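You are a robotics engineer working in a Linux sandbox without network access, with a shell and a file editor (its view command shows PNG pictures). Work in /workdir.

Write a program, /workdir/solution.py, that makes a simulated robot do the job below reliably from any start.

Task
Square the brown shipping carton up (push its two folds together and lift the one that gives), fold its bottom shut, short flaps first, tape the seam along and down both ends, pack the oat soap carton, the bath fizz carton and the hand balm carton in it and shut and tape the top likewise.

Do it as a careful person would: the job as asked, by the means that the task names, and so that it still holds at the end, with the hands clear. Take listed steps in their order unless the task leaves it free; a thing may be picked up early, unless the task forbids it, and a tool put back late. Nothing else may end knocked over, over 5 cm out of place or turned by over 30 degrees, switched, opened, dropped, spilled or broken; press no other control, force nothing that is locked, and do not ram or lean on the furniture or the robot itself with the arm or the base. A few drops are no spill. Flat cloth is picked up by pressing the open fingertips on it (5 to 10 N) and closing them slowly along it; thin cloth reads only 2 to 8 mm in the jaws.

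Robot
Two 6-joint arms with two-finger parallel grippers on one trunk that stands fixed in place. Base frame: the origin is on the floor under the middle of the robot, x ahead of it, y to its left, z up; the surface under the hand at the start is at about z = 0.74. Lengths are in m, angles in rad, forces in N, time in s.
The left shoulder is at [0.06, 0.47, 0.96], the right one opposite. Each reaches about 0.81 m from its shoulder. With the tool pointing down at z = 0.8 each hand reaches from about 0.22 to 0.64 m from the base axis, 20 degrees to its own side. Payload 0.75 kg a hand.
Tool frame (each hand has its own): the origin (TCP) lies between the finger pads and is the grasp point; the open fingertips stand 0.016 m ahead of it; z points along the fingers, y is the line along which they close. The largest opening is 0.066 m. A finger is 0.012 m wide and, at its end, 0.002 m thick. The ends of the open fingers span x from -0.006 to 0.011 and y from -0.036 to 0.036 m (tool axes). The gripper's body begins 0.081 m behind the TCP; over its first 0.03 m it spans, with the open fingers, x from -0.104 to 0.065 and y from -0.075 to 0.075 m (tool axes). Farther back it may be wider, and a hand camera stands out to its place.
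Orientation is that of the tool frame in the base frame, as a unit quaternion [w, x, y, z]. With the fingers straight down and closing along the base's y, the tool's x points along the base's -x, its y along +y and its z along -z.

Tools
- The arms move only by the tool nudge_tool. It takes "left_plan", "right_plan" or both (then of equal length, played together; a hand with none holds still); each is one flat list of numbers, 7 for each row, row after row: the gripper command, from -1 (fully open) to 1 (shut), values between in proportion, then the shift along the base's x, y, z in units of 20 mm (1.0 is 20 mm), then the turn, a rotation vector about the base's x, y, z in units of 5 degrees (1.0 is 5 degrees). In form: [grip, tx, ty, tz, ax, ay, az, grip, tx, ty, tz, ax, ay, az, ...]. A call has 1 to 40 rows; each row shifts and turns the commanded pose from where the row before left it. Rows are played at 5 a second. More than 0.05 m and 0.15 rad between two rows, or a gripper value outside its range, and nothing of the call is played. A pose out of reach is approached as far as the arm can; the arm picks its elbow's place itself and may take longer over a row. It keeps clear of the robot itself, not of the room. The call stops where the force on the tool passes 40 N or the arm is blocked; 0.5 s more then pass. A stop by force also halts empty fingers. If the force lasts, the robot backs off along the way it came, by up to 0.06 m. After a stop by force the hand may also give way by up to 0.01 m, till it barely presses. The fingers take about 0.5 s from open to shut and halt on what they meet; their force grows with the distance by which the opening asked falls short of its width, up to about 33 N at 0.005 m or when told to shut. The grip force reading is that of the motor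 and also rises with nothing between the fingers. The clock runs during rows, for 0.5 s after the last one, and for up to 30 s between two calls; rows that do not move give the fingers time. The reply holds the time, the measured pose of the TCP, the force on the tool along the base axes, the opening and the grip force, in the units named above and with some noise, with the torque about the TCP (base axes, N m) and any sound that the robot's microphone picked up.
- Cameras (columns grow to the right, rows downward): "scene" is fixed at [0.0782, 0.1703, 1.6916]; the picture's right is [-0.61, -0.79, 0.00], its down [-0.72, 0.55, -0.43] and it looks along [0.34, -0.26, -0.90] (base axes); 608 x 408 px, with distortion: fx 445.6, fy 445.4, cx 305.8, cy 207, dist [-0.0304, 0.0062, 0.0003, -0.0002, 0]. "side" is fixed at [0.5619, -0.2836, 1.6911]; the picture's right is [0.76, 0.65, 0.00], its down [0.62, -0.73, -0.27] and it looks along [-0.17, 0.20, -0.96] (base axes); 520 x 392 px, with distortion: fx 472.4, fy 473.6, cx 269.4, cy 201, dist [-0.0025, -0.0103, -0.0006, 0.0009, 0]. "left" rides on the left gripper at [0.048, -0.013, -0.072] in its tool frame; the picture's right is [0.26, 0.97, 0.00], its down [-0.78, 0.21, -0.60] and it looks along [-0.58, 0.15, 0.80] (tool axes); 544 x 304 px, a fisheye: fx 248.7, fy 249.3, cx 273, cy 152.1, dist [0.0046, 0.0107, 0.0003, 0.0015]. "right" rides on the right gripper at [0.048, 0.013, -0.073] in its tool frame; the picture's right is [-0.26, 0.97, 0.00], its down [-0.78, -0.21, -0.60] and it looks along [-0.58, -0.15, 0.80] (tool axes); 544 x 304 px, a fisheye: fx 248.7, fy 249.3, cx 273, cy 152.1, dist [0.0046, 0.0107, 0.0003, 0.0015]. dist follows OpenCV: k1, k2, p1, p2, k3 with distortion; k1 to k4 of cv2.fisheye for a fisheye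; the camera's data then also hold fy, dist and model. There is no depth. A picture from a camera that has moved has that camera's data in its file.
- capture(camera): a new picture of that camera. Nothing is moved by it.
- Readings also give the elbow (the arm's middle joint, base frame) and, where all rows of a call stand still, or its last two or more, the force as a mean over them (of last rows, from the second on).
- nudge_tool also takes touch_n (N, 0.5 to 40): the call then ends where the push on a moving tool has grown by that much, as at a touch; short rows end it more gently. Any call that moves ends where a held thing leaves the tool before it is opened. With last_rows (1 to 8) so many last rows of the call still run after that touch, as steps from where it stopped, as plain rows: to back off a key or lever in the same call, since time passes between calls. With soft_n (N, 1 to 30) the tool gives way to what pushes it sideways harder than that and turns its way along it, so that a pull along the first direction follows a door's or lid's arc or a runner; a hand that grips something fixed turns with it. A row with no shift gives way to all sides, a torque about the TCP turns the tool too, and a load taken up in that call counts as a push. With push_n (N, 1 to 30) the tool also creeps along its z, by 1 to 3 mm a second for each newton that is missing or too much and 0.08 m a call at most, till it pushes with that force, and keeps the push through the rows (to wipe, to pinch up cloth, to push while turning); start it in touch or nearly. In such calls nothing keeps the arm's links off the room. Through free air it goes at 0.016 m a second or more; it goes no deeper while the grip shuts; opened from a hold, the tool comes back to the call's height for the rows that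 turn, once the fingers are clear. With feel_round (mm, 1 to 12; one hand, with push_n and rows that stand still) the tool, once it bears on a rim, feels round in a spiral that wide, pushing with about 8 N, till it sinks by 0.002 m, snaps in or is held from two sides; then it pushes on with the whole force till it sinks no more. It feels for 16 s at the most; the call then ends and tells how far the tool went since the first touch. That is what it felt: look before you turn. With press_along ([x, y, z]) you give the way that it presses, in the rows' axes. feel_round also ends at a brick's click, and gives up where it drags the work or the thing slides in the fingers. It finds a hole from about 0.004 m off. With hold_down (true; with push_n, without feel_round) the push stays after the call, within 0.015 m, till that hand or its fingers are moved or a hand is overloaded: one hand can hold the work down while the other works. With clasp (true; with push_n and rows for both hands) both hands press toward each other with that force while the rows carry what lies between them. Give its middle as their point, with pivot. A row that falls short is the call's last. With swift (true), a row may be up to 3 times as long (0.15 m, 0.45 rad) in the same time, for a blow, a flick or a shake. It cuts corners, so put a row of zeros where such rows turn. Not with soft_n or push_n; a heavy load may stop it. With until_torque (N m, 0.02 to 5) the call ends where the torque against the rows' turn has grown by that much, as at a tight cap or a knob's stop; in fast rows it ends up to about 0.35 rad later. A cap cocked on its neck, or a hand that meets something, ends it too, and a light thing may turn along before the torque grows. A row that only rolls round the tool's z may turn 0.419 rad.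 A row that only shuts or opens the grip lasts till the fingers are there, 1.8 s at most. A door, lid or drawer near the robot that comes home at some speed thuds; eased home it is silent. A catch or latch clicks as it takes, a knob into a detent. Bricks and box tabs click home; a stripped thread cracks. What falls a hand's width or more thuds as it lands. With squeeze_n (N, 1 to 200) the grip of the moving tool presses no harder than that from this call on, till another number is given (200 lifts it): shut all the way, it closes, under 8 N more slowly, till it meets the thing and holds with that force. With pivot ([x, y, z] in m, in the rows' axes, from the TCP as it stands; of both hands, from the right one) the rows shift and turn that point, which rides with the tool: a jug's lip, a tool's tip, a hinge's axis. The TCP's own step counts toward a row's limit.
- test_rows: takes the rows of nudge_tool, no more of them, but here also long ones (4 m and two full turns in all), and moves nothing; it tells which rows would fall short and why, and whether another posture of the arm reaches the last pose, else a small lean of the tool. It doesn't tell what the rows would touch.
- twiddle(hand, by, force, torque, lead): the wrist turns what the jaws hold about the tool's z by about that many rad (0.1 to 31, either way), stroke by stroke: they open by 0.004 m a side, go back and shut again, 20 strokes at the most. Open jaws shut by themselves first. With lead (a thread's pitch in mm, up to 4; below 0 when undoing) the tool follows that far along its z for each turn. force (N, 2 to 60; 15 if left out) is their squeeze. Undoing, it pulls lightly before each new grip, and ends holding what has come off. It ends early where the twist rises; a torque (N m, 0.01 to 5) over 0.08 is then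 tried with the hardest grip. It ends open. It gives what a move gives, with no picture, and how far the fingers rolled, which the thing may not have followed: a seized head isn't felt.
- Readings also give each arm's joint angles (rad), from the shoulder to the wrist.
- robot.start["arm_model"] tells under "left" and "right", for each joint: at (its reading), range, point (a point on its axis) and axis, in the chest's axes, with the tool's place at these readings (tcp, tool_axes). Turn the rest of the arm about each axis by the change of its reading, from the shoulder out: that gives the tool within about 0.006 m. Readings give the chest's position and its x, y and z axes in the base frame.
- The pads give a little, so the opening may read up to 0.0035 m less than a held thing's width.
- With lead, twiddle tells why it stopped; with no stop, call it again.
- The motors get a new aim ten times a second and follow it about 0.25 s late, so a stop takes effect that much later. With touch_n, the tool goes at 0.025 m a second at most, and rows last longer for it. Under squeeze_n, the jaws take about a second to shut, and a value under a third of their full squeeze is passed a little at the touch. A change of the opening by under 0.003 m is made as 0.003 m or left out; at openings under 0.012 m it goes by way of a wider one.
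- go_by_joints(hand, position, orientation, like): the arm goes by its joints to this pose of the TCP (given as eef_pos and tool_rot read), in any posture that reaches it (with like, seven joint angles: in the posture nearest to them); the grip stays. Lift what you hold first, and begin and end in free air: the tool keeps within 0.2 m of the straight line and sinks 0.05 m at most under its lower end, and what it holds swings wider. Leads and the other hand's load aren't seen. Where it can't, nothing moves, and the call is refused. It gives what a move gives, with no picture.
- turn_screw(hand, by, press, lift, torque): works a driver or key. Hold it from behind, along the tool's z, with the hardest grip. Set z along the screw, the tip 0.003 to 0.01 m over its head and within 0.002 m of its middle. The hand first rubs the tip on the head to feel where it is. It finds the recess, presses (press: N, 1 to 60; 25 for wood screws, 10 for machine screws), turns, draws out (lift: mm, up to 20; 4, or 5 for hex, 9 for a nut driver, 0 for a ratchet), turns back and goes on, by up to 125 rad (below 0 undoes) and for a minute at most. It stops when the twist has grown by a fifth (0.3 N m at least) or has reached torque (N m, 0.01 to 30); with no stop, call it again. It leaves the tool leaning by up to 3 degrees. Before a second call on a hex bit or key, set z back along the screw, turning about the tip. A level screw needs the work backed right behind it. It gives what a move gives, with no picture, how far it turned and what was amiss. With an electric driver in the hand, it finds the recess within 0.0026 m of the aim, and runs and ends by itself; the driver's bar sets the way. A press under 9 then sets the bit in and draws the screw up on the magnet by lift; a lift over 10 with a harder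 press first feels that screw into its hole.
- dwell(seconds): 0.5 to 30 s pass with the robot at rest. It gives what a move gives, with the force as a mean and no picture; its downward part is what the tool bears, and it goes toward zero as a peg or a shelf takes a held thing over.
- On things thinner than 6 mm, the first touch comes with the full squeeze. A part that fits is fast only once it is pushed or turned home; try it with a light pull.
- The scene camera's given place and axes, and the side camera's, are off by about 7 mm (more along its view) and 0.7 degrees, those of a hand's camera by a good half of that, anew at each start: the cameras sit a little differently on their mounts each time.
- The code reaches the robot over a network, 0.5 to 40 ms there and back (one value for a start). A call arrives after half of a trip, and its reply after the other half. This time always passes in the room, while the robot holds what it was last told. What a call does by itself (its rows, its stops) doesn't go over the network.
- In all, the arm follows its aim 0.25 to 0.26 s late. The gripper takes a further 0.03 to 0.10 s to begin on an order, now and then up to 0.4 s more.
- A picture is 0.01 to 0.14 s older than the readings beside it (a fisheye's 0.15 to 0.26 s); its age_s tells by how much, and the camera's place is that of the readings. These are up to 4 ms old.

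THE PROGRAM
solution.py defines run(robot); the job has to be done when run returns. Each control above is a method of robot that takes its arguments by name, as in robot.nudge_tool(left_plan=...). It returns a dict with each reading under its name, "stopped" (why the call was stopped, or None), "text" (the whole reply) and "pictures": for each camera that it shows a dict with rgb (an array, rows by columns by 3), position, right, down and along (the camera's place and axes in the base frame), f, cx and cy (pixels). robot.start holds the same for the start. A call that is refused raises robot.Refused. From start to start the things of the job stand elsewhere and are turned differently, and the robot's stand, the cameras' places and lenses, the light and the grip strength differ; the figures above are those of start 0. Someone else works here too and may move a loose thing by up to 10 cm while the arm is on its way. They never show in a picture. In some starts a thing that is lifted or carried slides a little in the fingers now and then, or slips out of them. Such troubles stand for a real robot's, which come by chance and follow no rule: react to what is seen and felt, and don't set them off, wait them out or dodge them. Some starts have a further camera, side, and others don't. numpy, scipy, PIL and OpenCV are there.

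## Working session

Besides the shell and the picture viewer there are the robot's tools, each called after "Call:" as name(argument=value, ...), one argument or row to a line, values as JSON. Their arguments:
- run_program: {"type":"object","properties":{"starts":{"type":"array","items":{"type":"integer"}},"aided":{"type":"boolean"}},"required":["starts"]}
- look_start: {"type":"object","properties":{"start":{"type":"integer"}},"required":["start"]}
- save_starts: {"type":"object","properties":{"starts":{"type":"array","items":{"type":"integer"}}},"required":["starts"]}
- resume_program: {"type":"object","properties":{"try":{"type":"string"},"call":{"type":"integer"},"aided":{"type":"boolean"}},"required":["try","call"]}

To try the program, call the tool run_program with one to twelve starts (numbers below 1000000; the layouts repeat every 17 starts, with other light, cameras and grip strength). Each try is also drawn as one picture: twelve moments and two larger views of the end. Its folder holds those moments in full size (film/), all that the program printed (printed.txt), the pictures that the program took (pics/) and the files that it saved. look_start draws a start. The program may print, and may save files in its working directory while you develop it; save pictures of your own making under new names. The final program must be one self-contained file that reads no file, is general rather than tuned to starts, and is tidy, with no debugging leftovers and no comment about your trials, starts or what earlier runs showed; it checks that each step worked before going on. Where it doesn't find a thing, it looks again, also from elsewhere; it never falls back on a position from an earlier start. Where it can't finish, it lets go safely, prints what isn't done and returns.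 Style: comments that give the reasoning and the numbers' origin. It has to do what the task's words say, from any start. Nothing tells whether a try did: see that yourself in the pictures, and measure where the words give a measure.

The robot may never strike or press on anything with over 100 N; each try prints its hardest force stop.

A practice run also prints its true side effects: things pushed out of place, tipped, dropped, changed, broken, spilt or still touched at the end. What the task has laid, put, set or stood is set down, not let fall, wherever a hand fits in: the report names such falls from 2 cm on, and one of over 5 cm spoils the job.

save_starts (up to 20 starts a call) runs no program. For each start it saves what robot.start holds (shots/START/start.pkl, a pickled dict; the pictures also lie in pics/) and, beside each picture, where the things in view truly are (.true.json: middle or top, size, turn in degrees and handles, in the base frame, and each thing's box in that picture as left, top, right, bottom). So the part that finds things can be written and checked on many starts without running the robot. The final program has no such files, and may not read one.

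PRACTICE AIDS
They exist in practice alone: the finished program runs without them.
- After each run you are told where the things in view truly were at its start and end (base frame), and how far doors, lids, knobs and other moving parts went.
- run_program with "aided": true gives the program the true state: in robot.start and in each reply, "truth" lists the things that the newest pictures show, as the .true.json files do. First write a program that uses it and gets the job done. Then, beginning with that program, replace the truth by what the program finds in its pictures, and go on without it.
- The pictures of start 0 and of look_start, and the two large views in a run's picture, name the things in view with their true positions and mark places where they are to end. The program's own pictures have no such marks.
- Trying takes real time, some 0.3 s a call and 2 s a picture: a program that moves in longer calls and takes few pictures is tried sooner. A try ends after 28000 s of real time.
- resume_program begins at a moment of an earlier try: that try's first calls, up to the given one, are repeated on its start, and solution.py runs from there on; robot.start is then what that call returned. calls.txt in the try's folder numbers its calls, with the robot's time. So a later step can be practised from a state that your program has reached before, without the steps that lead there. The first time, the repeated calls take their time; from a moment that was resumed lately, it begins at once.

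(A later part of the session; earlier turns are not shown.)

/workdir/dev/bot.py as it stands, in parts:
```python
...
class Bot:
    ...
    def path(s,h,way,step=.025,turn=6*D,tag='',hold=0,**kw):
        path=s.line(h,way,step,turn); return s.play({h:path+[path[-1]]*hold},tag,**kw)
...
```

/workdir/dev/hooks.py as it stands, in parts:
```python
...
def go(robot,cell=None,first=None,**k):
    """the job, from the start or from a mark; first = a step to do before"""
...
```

```bash
cd /workdir && cat src/20_arm.py
```

```text
# ======================================================================================
# The arms
# ======================================================================================

# Link lengths and joint ranges are those of robot.start["arm_model"]. The reading's third
# joint is fixed at zero and left out. All poses in this program are of the fingertips.
UPPER_ARM = vec(0.0595, 0, 0.3)
FOREARM, WRIST_TO_TIP, TCP_TO_TIP = 0.3, 0.216, 0.016
CRANK = np.arctan2(UPPER_ARM[0], UPPER_ARM[2])
LOWEST = vec(-3.054, -1.815, CRANK + 10 * DEG, -3.054, -1.833, -3.054)  # elbow never straight
HIGHEST = vec(3.054, 1.222, 3.107, 3.054, 2.199, 3.054)
SWING = vec(0.5, 0.5, 0.4, 0.2, 0.2, 0.12)  # about how far the hand moves for each joint's radian
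WIDEST = 0.066

# The joints act as springs with dry friction. STIFFNESS (N m per rad) is the force reading
# over the joints' lag; DRAG is the lag that is left after a move in free air.
STIFFNESS = vec(68, 220, 260, 54, 86, 13)
DRAG = vec(0.2, 0.5, 0.4, 0.1, 0.2, 0.1) * DEG
SAG = 8.0  # the arms also droop as if this weight hung from the wrist
# The weight of such an arm, lumped at elbow, wrist and fingertips, and the torque (N m) that
# the shoulder can just lift. A stretched arm with the tape gun in its hand exceeds that.
OWN_WEIGHT, STALL = vec(8.6, 8.2, 3.2), 10.1
NO_LOAD = np.zeros(3), 0.0
A_TOUCH = 13  # newtons: more than the force reading jumps in free air, when the friction changes sides

# The right gripper, measured in pictures, in mm from the fingertips along the tool's axes.
# The left one is its mirror image.
GRIPPER = np.vstack([Block(vec(*low) / 1000, vec(*high) / 1000).skin() for low, high in (
    ((-35, -75, -118), (30, 75, -97)),     # finger rail
    ((30, 0, -114), (65, 28, -78)),        # hand camera
    ((-42, -25, -151), (20, 25, -116)),    # motor
    ((-122, -28, -154), (-40, 28, -114)),  # bracket with a second, larger camera
    ((-30, -36, -231), (30, 36, -151)))])  # wrist
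# One finger: a chisel of 12 x 2 mm that swells to 56 x 26 mm over its first 54 mm.
FINGER = np.array([(side * (0.006 + 0.022 * swell), back * (0.002 + 0.024 * swell), -depth)
                   for depth in np.arange(0, 0.098, 0.009)
                   for swell in [min(1, depth / 0.054)]
                   for side in (-1, 0, 1) for back in (0, 1)])
SLEEVE = 0.028 * Rz(np.arange(8) * np.pi / 4) @ X  # a ring round the forearm

# Where the hand cameras nominally sit, in the same axes (from the cameras' own data).
MOUNT = {"left": Frame(vec(0.048, -0.013, -0.089), turned([-0.544, -0.419, 1.264])),
         "right": Frame(vec(0.048, 0.013, -0.089), turned([-0.448, -0.583, 1.760]))}


@dataclass(frozen=True)
class Aim:
    """What a hand is to do: fingertip place, tool axes, opening, and a force to exert."""

    tip: np.ndarray
    R: np.ndarray
    gap: float = 0.0
    push: np.ndarray = field(default_factory=lambda: np.zeros(3))

    def but(self, **changes):
        return replace(self, **changes)

    def shifted(self, step):
        return replace(self, tip=self.tip + step)

    def toward(self, other, part):
        return Aim(self.tip + part * (other.tip - self.tip),
                   turned(part * turn_of(other.R @ self.R.T)) @ self.R,
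                   self.gap + part * (other.gap - self.gap),
                   self.push + part * (other.push - self.push))

    def within(self, frame, swivel=0.0, spin=0.0):
        """This aim was given in `frame`; the same in the base frame. The hand may also be
        turned (degrees) about the upright through its tips, and about its own axis."""
        R = Rz(swivel * DEG) @ self.R @ Rz(spin * DEG) if swivel or spin else self.R
        return Aim(frame(*self.tip), frame.R @ R, self.gap, frame.R @ self.push)


class Arm:
    """One arm: its kinematics, its calibration, its last readings and its last order."""

    def __init__(self, name):
        self.name = name
        self.side = 1 if name == "right" else -1  # also the end of the carton that it works at
        self.shoulder = vec(0.06, -0.47 * self.side, 0.96)
        # Six joint offsets, the camera's shift and turn on its mount, the base's shift.
        self.errors = np.zeros(15)
        self.slack = np.zeros(6)    # -1 to 1: which way each joint's friction last resisted
        self.bias = np.zeros(6)     # correction of place and turn, found by `Rig.trim`
        self.contact = np.zeros(3)  # the point that does the work, in the tool's axes
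        self.load = NO_LOAD         # (middle in the tool's axes, weight) of a held thing
        self.held = None            # points on it, in the tool's axes
        self.cargo = None           # its name
        self.put_back = None        # a function that takes it back to where it lay
        self.aim = self.wanted = self.ordered = self.accepted = None
        self.angles = self.residue = self.force = self.gap = None

    # ---- kinematics

    def links(self, q, nominal=False):
        """Fingertip frame, then a point on each joint's axis and that axis."""
        shoulder = self.shoulder if nominal else self.shoulder + self.errors[12:]
        upper = Rz(self.side * q[0]) @ Ry(q[1])
        fore = upper @ Ry(q[2])
        rolled = fore @ Rz(self.side * q[3])
        R = rolled @ Ry(q[4]) @ Rz(self.side * q[5])
        elbow = shoulder + upper @ UPPER_ARM
        wrist = elbow + FOREARM * fore[:, 2]
        points = np.array([shoulder, shoulder, elbow, elbow, wrist, wrist])
        axes = np.array([self.side * Z, upper[:, 1], upper[:, 1], self.side * fore[:, 2],
                         rolled[:, 1], self.side * R[:, 2]])
        return Frame(wrist + WRIST_TO_TIP * R[:, 2], R), points, axes

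    def jacobian(self, q, point):
        _, points, axes = self.links(q)
        return np.vstack([np.cross(axes, point - points).T, axes.T])

    def solve(self, tip, R, bend=1):
        """Joint angles for one pose or many. `bend` is the sign of the wrist's bend."""
        x, y, z = np.moveaxis(tip - WRIST_TO_TIP * R[..., 2] - self.shoulder - self.errors[12:], -1, 0)
        upper, out = length(UPPER_ARM), np.hypot(x, y)
        cosine = (out ** 2 + z ** 2 - upper ** 2 - FOREARM ** 2) / (2 * upper * FOREARM)
        elbow = np.arccos(np.clip(cosine, -1, 1))
        waist = np.arctan2(y, x)
        lift = np.arctan2(out, z) - np.arctan2(FOREARM * np.sin(elbow), upper + FOREARM * np.cos(elbow))
        M = Ry(-lift - elbow) @ Rz(-waist) @ R
        return np.stack([self.side * waist, lift - CRANK, elbow + CRANK,
                         self.side * np.arctan2(bend * M[..., 1, 2], bend * M[..., 0, 2]),
                         bend * np.arccos(np.clip(M[..., 2, 2], -1, 1)),
                         self.side * np.arctan2(bend * M[..., 2, 1], -bend * M[..., 2, 0])], -1)

    def room(self, q):
        """The least angle left to a joint's end, or to a straight wrist (which is singular)."""
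        read = q - self.errors[:6]
        return min(np.min(read - LOWEST), np.min(HIGHEST - read), np.min(np.abs(read[..., 4])))

    def comfortable(self, q):
        """Whether a posture is fit to be chosen freely. A nearly straight elbow can snap through."""
        return self.room(q) > 5 * DEG and q[2] > CRANK + 35 * DEG

    def reserve(self, q, load):
        """The torque that the shoulder has left for lifting."""
        hand, points, axes = self.links(q)
        levers = np.vstack([points[2], points[4], hand.p, hand(*load[0])]) - points[0]
        return STALL - np.r_[OWN_WEIGHT, load[1]] @ np.cross(Z, levers) @ axes[1]

    def best_bend(self, aims):
        """The room along a path, and the bend that gives it. A joint that jumps has none.
        With 12 degrees of room, the present bend is kept."""
        tips, turns = np.array([a.tip for a in aims]), np.array([a.R for a in aims])
        paths = {bend: self.solve(tips, turns, bend) for bend in (self.bend, -self.bend)}
        return max(((-1 if (np.abs(np.diff(q, axis=0)) > np.pi / 2).any() else self.room(q), bend) for bend, q in paths.items()),
                   key=lambda choice: min(choice[0], 12 * DEG))

    def shape(self, q, gap, held, bare=0.0):
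        """Points on forearm, gripper and what it holds, without the fingers' first `bare` m."""
        hand, (_, _, elbow, _, wrist, _), axes = self.links(q)
        finger = FINGER[FINGER[:, 2] <= -bare] + gap / 2 * Y
        own = [GRIPPER * (1, self.side, 1), finger, finger * (1, -1, 1)]
        if held is not None:
            own.append(held)
        ring = SLEEVE @ axes_from(axes[3], axes[2]).T
        forearm = np.linspace(elbow, wrist, 12)[:, None] + ring
        return np.vstack([hand.world(np.vstack(own)), forearm.reshape(-1, 3)])

    def cloud(self):
        """The arm's present shape, ready for asking distances."""
        return cKDTree(self.shape(self.q, self.gap, self.held))

    # ---- readings

    def take(self, reply):
        self.angles = np.delete(reply[self.name + "_joint angles"], 2)
        tcp = self.links(self.angles, nominal=True)[0](0, 0, -TCP_TO_TIP)
        self.residue = reply[self.name + "_eef_pos"] - tcp  # the place is read more finely
        self.force = np.array(reply[self.name + "_wrist_force"])
        self.gap = reply[self.name + "_width"]

    @property
    def q(self):
        return self.angles + self.errors[:6]

    @property
    def frame(self):
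        hand = self.links(self.q)[0]
        return Frame(hand.p + self.residue, hand.R)

    @property
    def tip(self):
        return self.frame.p

    @property
    def bend(self):
        return 1 if self.wanted[4] >= 0 else -1

    @property
    def miss(self):
        """How far the working point and the tool's turn are from the aim."""
        place = Frame(self.aim.tip, self.aim.R)(*self.contact) - self.frame(*self.contact)
        return np.r_[place, turn_of(self.aim.R @ self.frame.R.T)]

    @property
    def busy(self):
        return self.aim.push.any()

    def accept_pose(self):
        """After a stop, the robot's order is the pose that the arm has reached."""
        self.aim = Aim(self.tip, self.frame.R, self.aim.gap if self.aim else min(self.gap, WIDEST))
        self.wanted, self.ordered = self.q, self.links(self.angles, nominal=True)[0]
        self.bias, self.slack = np.zeros(6), np.zeros(6)
        self.accepted = self.aim, self.wanted, self.ordered, self.slack

    def forget_held(self):
        self.contact, self.load = np.zeros(3), NO_LOAD
        self.held = self.cargo = self.put_back = None

    # ---- orders

    def order(self, aim, bend=None):
        """The joint angles and the pose to ask for, so that the true hand does `aim`."""
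        R = turned(self.bias[3:]) @ aim.R
        tip = aim.tip + self.bias[:3] + (aim.R - R) @ self.contact
        q = min((self.solve(tip, R, b) for b in ([bend] if bend else [1, -1])),
                key=lambda option: np.abs(option - self.wanted).sum())
        # A force comes from winding the joints' springs up by its torque. The robot takes a
        # lag of 0.13 rad for a blocked arm.
        forces = (self.contact, aim.push), (-WRIST_TO_TIP * Z, SAG * Z), (self.load[0], self.load[1] * Z)
        torque = sum(force @ self.jacobian(q, tip + R @ point)[:3] for point, force in forces)
        q = q + np.clip(torque / STIFFNESS, -0.105, 0.105)
        # Friction changes sides within the first quarter of a degree of a joint's move.
        self.slack = np.clip(self.slack + (q - self.wanted) / (0.25 * DEG), -1, 1)
        self.aim, self.wanted = aim, q
        angles = q - self.errors[:6] + self.slack * DRAG
        self.ordered = self.links(angles, nominal=True)[0]
        return angles, self.ordered


def listed(way):
    return way if isinstance(way, list) else [way]


def tcp_of(frame):
    return frame(0, 0, -TCP_TO_TIP)


def parked(arm):
    """High up and out at the side, where a hand is in nobody's way; and the wrist's bend there."""
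    return Aim(vec(0.3, -0.45 * arm.side, 1.03), DOWN, arm.aim.gap), 1


class Rig:
    """Both arms, and the blocks that they have to keep clear of."""

    def __init__(self, robot):
        self.robot = robot
        self.left, self.right = self.arms = Arm("left"), Arm("right")
        self.sounds = ""
        self.random = np.random.default_rng(0)
        # The robot's platform overhangs the table, 0.1 m higher, up to x = 0.183.
        self.things = {"table": [Block((0, -1, 0.5), (1.2, 1, TABLE))],
                       "platform": [Block((-0.25, -0.65, 0.77), (0.186, 0.65, 0.842))]}
        for arm in self.arms:
            arm.take(robot.start)
            arm.accept_pose()

    def blocks(self, *without):
        return [b for name, blocks in self.things.items() if name not in without for b in blocks]

    def other(self, arm):
        return self.left if arm is self.right else self.right

    def call(self, control, **arguments):
        """Use one of the robot's controls, and keep the arms' orders in step with the robot's."""
        try:
            reply = getattr(self.robot, control)(**arguments)
        except self.robot.Refused as why:
            for arm in self.arms:
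                arm.aim, arm.wanted, arm.ordered, arm.slack = arm.accepted
            raise Refusal(f"the robot refused a move: {why}") from None
        self.sounds += "".join(line for line in reply["text"].split("\n") if "heard" in line)
        if "left_eef_pos" not in reply:
            return reply
        for arm in self.arms:
            arm.take(reply)
            aim, bias = arm.aim, arm.bias
            if reply["stopped"] or f"{arm.name} hand out of reach" in reply["text"]:
                arm.accept_pose()
            if arm.name + "_plan" not in arguments and arguments.get("hand") != arm.name:
                arm.aim, arm.bias = aim, bias  # a bystander takes its aim up again
            arm.accepted = arm.aim, arm.wanted, arm.ordered, arm.slack
        for arm in self.arms:
            # Nothing that is carried is under 19 mm thick.
            if arm.held is not None and (arm.gap < 0.012 or f"({arm.name} hand): the held thing" in (reply["stopped"] or "")):
                name, points = arm.cargo, arm.frame.world(arm.held)
                self.things[name] = [Block(vec(*points.min(0)[:2], TABLE), vec(*points.max(0)[:2], TABLE + 0.06))]
                arm.forget_held()
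                raise Trouble(f"the {name} slipped out of the {arm.name} hand")
        return reply

    def move(self, ways, step=0.02, turn=5 * DEG, rest=1, **options):
        """Lead one hand or both through aims, {arm: aim or list of aims}, in straight lines.

        A row takes 0.2 s, so `step` and `turn` set the speed; `rest` rows stand still at the end.
        """
        ways = {arm: [arm.aim] + listed(way) for arm, way in ways.items()}
        rows = []
        for legs in zip(*(zip(way, way[1:]) for way in ways.values())):
            count = 1 + int(max(max(length(b.tip - a.tip) / step, length(turn_of(b.R @ a.R.T)) / turn,
                                    length(b.push - a.push) / 3) for a, b in legs) - 1e-6)
            rows += [[a.toward(b, (k + 1) / count) for a, b in legs] for k in range(count)]
        rows += rows[-1:] * rest
        while rows:
            plans, sent = {arm: [] for arm in ways}, []
            while rows and len(sent) < 34:  # a call takes 40 rows at the most
                sent += self.add_row(plans, rows[0]) * [rows.pop(0)]
            stopped = self.call("nudge_tool", **{a.name + "_plan": p for a, p in plans.items()}, **options)["stopped"]
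            if stopped:
                for arm in self.arms:
                    if arm.busy:  # the stop has taken its force off as well
                        self.move({arm: arm.aim}, rest=0)
                # The robot also stops when a flap that was only pinched leaves the fingers.
                if "held thing" not in stopped:
                    raise Trouble(stopped)
                row = re.search(r"row (\d+)", stopped)
                rows[:0] = sent[int(row[1]):] if row else []

    @staticmethod
    def add_row(plans, aims):
        """Add a row for each hand, in nudge_tool's units. Returns into how many it had to be cut."""
        steps = []
        for arm, aim in zip(plans, aims):
            before = arm.ordered
            after = arm.order(aim)[1]
            steps.append((tcp_of(after) - tcp_of(before), turn_of(after.R @ before.R.T)))
        count = 1 + int(max(max(length(shift) / 0.045, length(turn) / 0.14) for shift, turn in steps))
        for plan, aim, (shift, turn) in zip(plans.values(), aims, steps):
            grip = np.clip(1 - 2 * aim.gap / WIDEST, -1, 1)
            plan += [float(n) for n in (grip, *shift / count / 0.02, *turn / count / (5 * DEG))] * count
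        return count

    def trim(self, *arms, tries=2, within=0.0015, only=None, at_most=0.025):
        """Correct the orders by what the hands still miss; `only` along one direction or two."""
        for _ in range(tries):
            todo = []
            for arm in arms:
                miss = arm.miss if only is None else np.r_[np.atleast_2d(only) @ arm.miss[:3] @ np.atleast_2d(only), 0, 0, 0]
                if length(miss[:3]) > at_most:
                    raise Trouble(f"something holds the {arm.name} hand back")
                if length(miss[:3]) > within or length(miss[3:]) > 1 * DEG:
                    arm.bias = arm.bias + miss
                    todo.append(arm)
            if not todo:
                return
            self.move({arm: arm.aim for arm in todo}, rest=2)

    def bear(self, arm, normal, tries=3):
        """In contact the surface decides where the tips are. Move the order along its normal
        to there, so that the hand presses with just the force of its aim."""
        for _ in range(tries):
            if abs(arm.miss[:3] @ normal) > 0.012:
                raise Trouble(f"the {arm.name} hand does not bear on what it should")
            beyond = -(arm.miss + arm.bias)[:3] @ normal
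            if abs(beyond) > 0.0007:
                arm.bias = arm.bias + np.r_[beyond * normal, 0, 0, 0]
                self.move({arm: arm.aim}, rest=2)

    def grip(self, arm, gap, **options):
        self.move({arm: arm.aim.but(gap=gap)}, rest=2, **options)

    # ---- moves through free air

    def travel(self, goals):
        """Take hands to aims, {arm: (aim, bend)}, by their joints and round whatever is in the way.

        The hand with the easier way goes first. If there is none, a free hand makes room.
        """
        waiting, refusals = dict(goals), 0
        free = [arm for arm in self.arms if not arm.busy]
        while waiting:
            routes = ((arm, self.route(arm, *goal, attempts, straight=not refusals))
                      for attempts in (0, 40, 400) for arm, goal in waiting.items())
            arm, route = next(((arm, route) for arm, route in routes if route), (None, None))
            if route:
                try:
                    self.follow(arm, route, waiting[arm][0].gap)
                    del waiting[arm]
                except Refusal:
                    refusals += 1
                    if refusals > 3:
                        raise
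            else:
                arm = next((arm for arm in free if self.other(arm) in waiting), None)
                route = arm and self.route(arm, *parked(arm), 400)
                if not route:
                    raise Trouble("the hands find no free way")
                self.follow(arm, route, arm.aim.gap)
            free = [other for other in free if other is not arm]

    def park(self, *arms):
        self.travel({arm: parked(arm) for arm in arms})

    def follow(self, arm, route, gap):
        if abs(gap - arm.aim.gap) > 0.002:
            self.move({arm: arm.aim.but(gap=gap)}, rest=0)
        arm.bias = np.zeros(6)
        for start, end in zip(route, route[1:]):
            # Short legs keep go_by_joints on the line in joint space that was checked.
            stops = np.linspace(start, end, 2 + int(np.max(np.abs(end - start) / vec(45, 45, 45, 100, 70, 120) / DEG)))
            for here, there in zip(stops, stops[1:]):
                aims = [Aim(hand.p, hand.R, gap) for hand in (arm.links(q)[0] for q in np.linspace(here, there, 9)[1:])]
                try:
                    self.go_by_joints(arm, aims[-1], np.sign(there[4]))
                except Refusal:
                    # It wants more room than it needs. Rows can go the same way, but not through a straight wrist.
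                    if here[4] * there[4] < 0:
                        raise
                    self.move({arm: aims}, step=0.03, turn=7 * DEG)

    def go_by_joints(self, arm, aim, bend):
        angles, ordered = arm.order(aim, bend)
        stopped = self.call("go_by_joints", hand=arm.name, position=tcp_of(ordered).tolist(),
                            orientation=np.roll(Rotation.from_matrix(ordered.R).as_quat(), 1).tolist(),
                            like=np.insert(angles, 2, 0).tolist())["stopped"]
        if stopped:
            raise Trouble(stopped)

    def route(self, arm, aim, bend, attempts, straight=True):
        """Joint angles from here to an aim: straight if that is free, else over random stations."""
        blocks, neighbour = self.blocks(), self.other(arm).cloud()

        def margins(q):
            # As shares of what is wanted: 25 mm from things, 45 mm from the other arm, 0.5 N m.
            points = arm.shape(q, aim.gap, arm.held)
            return vec(clearance(points, blocks) / 0.025, neighbour.query(points, distance_upper_bound=0.06)[0].min() / 0.045,
                       arm.reserve(q, arm.load) / 0.5)

        start, goal = arm.solve(arm.aim.tip, arm.aim.R, arm.bend), arm.solve(aim.tip, aim.R, bend)
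        if arm.room(goal) <= 0 or margins(goal)[1] < 0.33:
            return None
        ends = [(q, margins(q) - 0.12) for q in (start, goal)]

        def passable(a, b):
            # Near an end that has less than the whole margins itself, less will do.
            line = np.linspace(a, b, 3 + int(np.abs(b - a) @ SWING / 0.025))
            return all((margins(q) >= np.min([np.ones(3)] + [own + 1.2 * np.abs(q - end).max() for end, own in ends], 0)).all()
                       for q in self.random.permutation(line))

        def station(near, scatter):
            hand = arm.links(near)[0]
            inward = (arm.shoulder - hand.p) * (1, 1, 0) * self.random.uniform(0, 0.3) * (arm.reserve(near, arm.load) < 1.5)
            q = arm.solve(hand.p + inward + self.random.uniform(0.03, 0.2) * Z, hand.R, np.sign(near[4]))
            return q + scatter * self.random.normal(size=6) * vec(0.3, 0.2, 0.2, 0.4, 0.3, 0.4)

        if straight and passable(start, goal):
            return [start, goal]
        trees = [[start]], [[goal]]
        for attempt in range(attempts):
            grown, facing = trees[attempt % 2], trees[1 - attempt % 2]
            branch = grown[self.random.integers(len(grown))]
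            q = station(branch[-1], min(1.5, attempt / 40))
            x, _, z = arm.links(q)[0].p  # only over the table is the room known
            if len(branch) < 3 and x > 0.14 and z < 1.35 and arm.comfortable(q) and passable(branch[-1], q):
                grown.append(branch + [q])
                for match in sorted(facing, key=len)[:8]:
                    if passable(q, match[-1]):
                        return (branch + [q] + match[::-1])[::1 if attempt % 2 == 0 else -1]
        return None
```

```bash
cd /workdir && sed -n 1,400p src/50_things.py | grep -n "GUN\|gun\|ROLL\|HANDLE" ; sed -n '/^def gun_blocks/,/^def [a-z]/p' src/50_things.py | head -60
```

```text
177:# The tape gun's frame: origin in the middle of its roller, x toward its nose, y toward the
179:ROLLER, ROLL = 0.012, vec(-0.1048, 0.0593, 0)
180:HANDLE, HANDLE_SIZE = vec(-0.2283, 0.0308, 0), vec(0.127, 0.019, 0.0275)
181:GUN_HEIGHT, GUN_WEIGHT, GUN_MIDDLE = 0.028, 4.5, vec(-0.115, 0.045, 0)
182:ROLL_RIMS = np.vstack([ring(0.054, ROLL + 0.026 * Z), ring(0.054, ROLL - 0.024 * Z)])
183:GUN_SHAPE = np.vstack([ring(0.054, ROLL + 0.026 * Z), ring(0.0365, ROLL + 0.0275 * Z), cuboid(HANDLE_SIZE, HANDLE)])
187:GUN_RESTS = ((np.eye(3), GUN_HEIGHT, GUN_SHAPE),
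188:             (Ry(-3.5 * DEG) @ Rx(np.pi), 0.021, np.vstack([cuboid(HANDLE_SIZE, HANDLE), SIDE_PLATE, ROLL_RIMS[25:35]])),
189:             (Ry(-22 * DEG) @ Rx(-np.pi / 2), 0.033, np.vstack([cuboid(HANDLE_SIZE, HANDLE), SIDE_PLATE[3:], ROLL_RIMS[np.r_[12:23, 36:47]]])))
192:def gun_blocks(frame):
193:    return [Block(ROLL - (0.052, 0.052, 0.028), ROLL + (0.052, 0.052, 0.029), frame),
196:            Block(HANDLE - HANDLE_SIZE / 2, HANDLE + HANDLE_SIZE / 2, frame)]
199:def find_gun(views, near, reach, rests=GUN_RESTS[:1]):
200:    """The frame of the gun as it lies, or None. The red handle and hub give the first guess."""
207:                return on_table(*numbers) @ Frame(-R @ HANDLE, R)
213:            if found > 0.55 and patches(painted(views, "orange"), frame(*ROLL), 0.04, frame(*ROLL)[2] + 0.017):
def gun_blocks(frame):
    return [Block(ROLL - (0.052, 0.052, 0.028), ROLL + (0.052, 0.052, 0.029), frame),
            Block(vec(-0.175, -0.002, -0.028), vec(-0.05, 0.06, -0.022), frame),  # side plate
            Block(vec(-0.05, -0.012, -0.028), vec(0.012, 0.03, 0.027), frame),    # tape, roller and blade
            Block(HANDLE - HANDLE_SIZE / 2, HANDLE + HANDLE_SIZE / 2, frame)]


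def find_gun(views, near, reach, rests=GUN_RESTS[:1]):
```

```bash
cd /workdir && cat > solution.py <<'EOF'
import sys; sys.path.insert(0,'/workdir/dev')
from hooks import *
def run(robot): go(robot,goods=1,patience=3)
EOF
cp solution.py dev/stub_full.py
```

```text
(no output)
```

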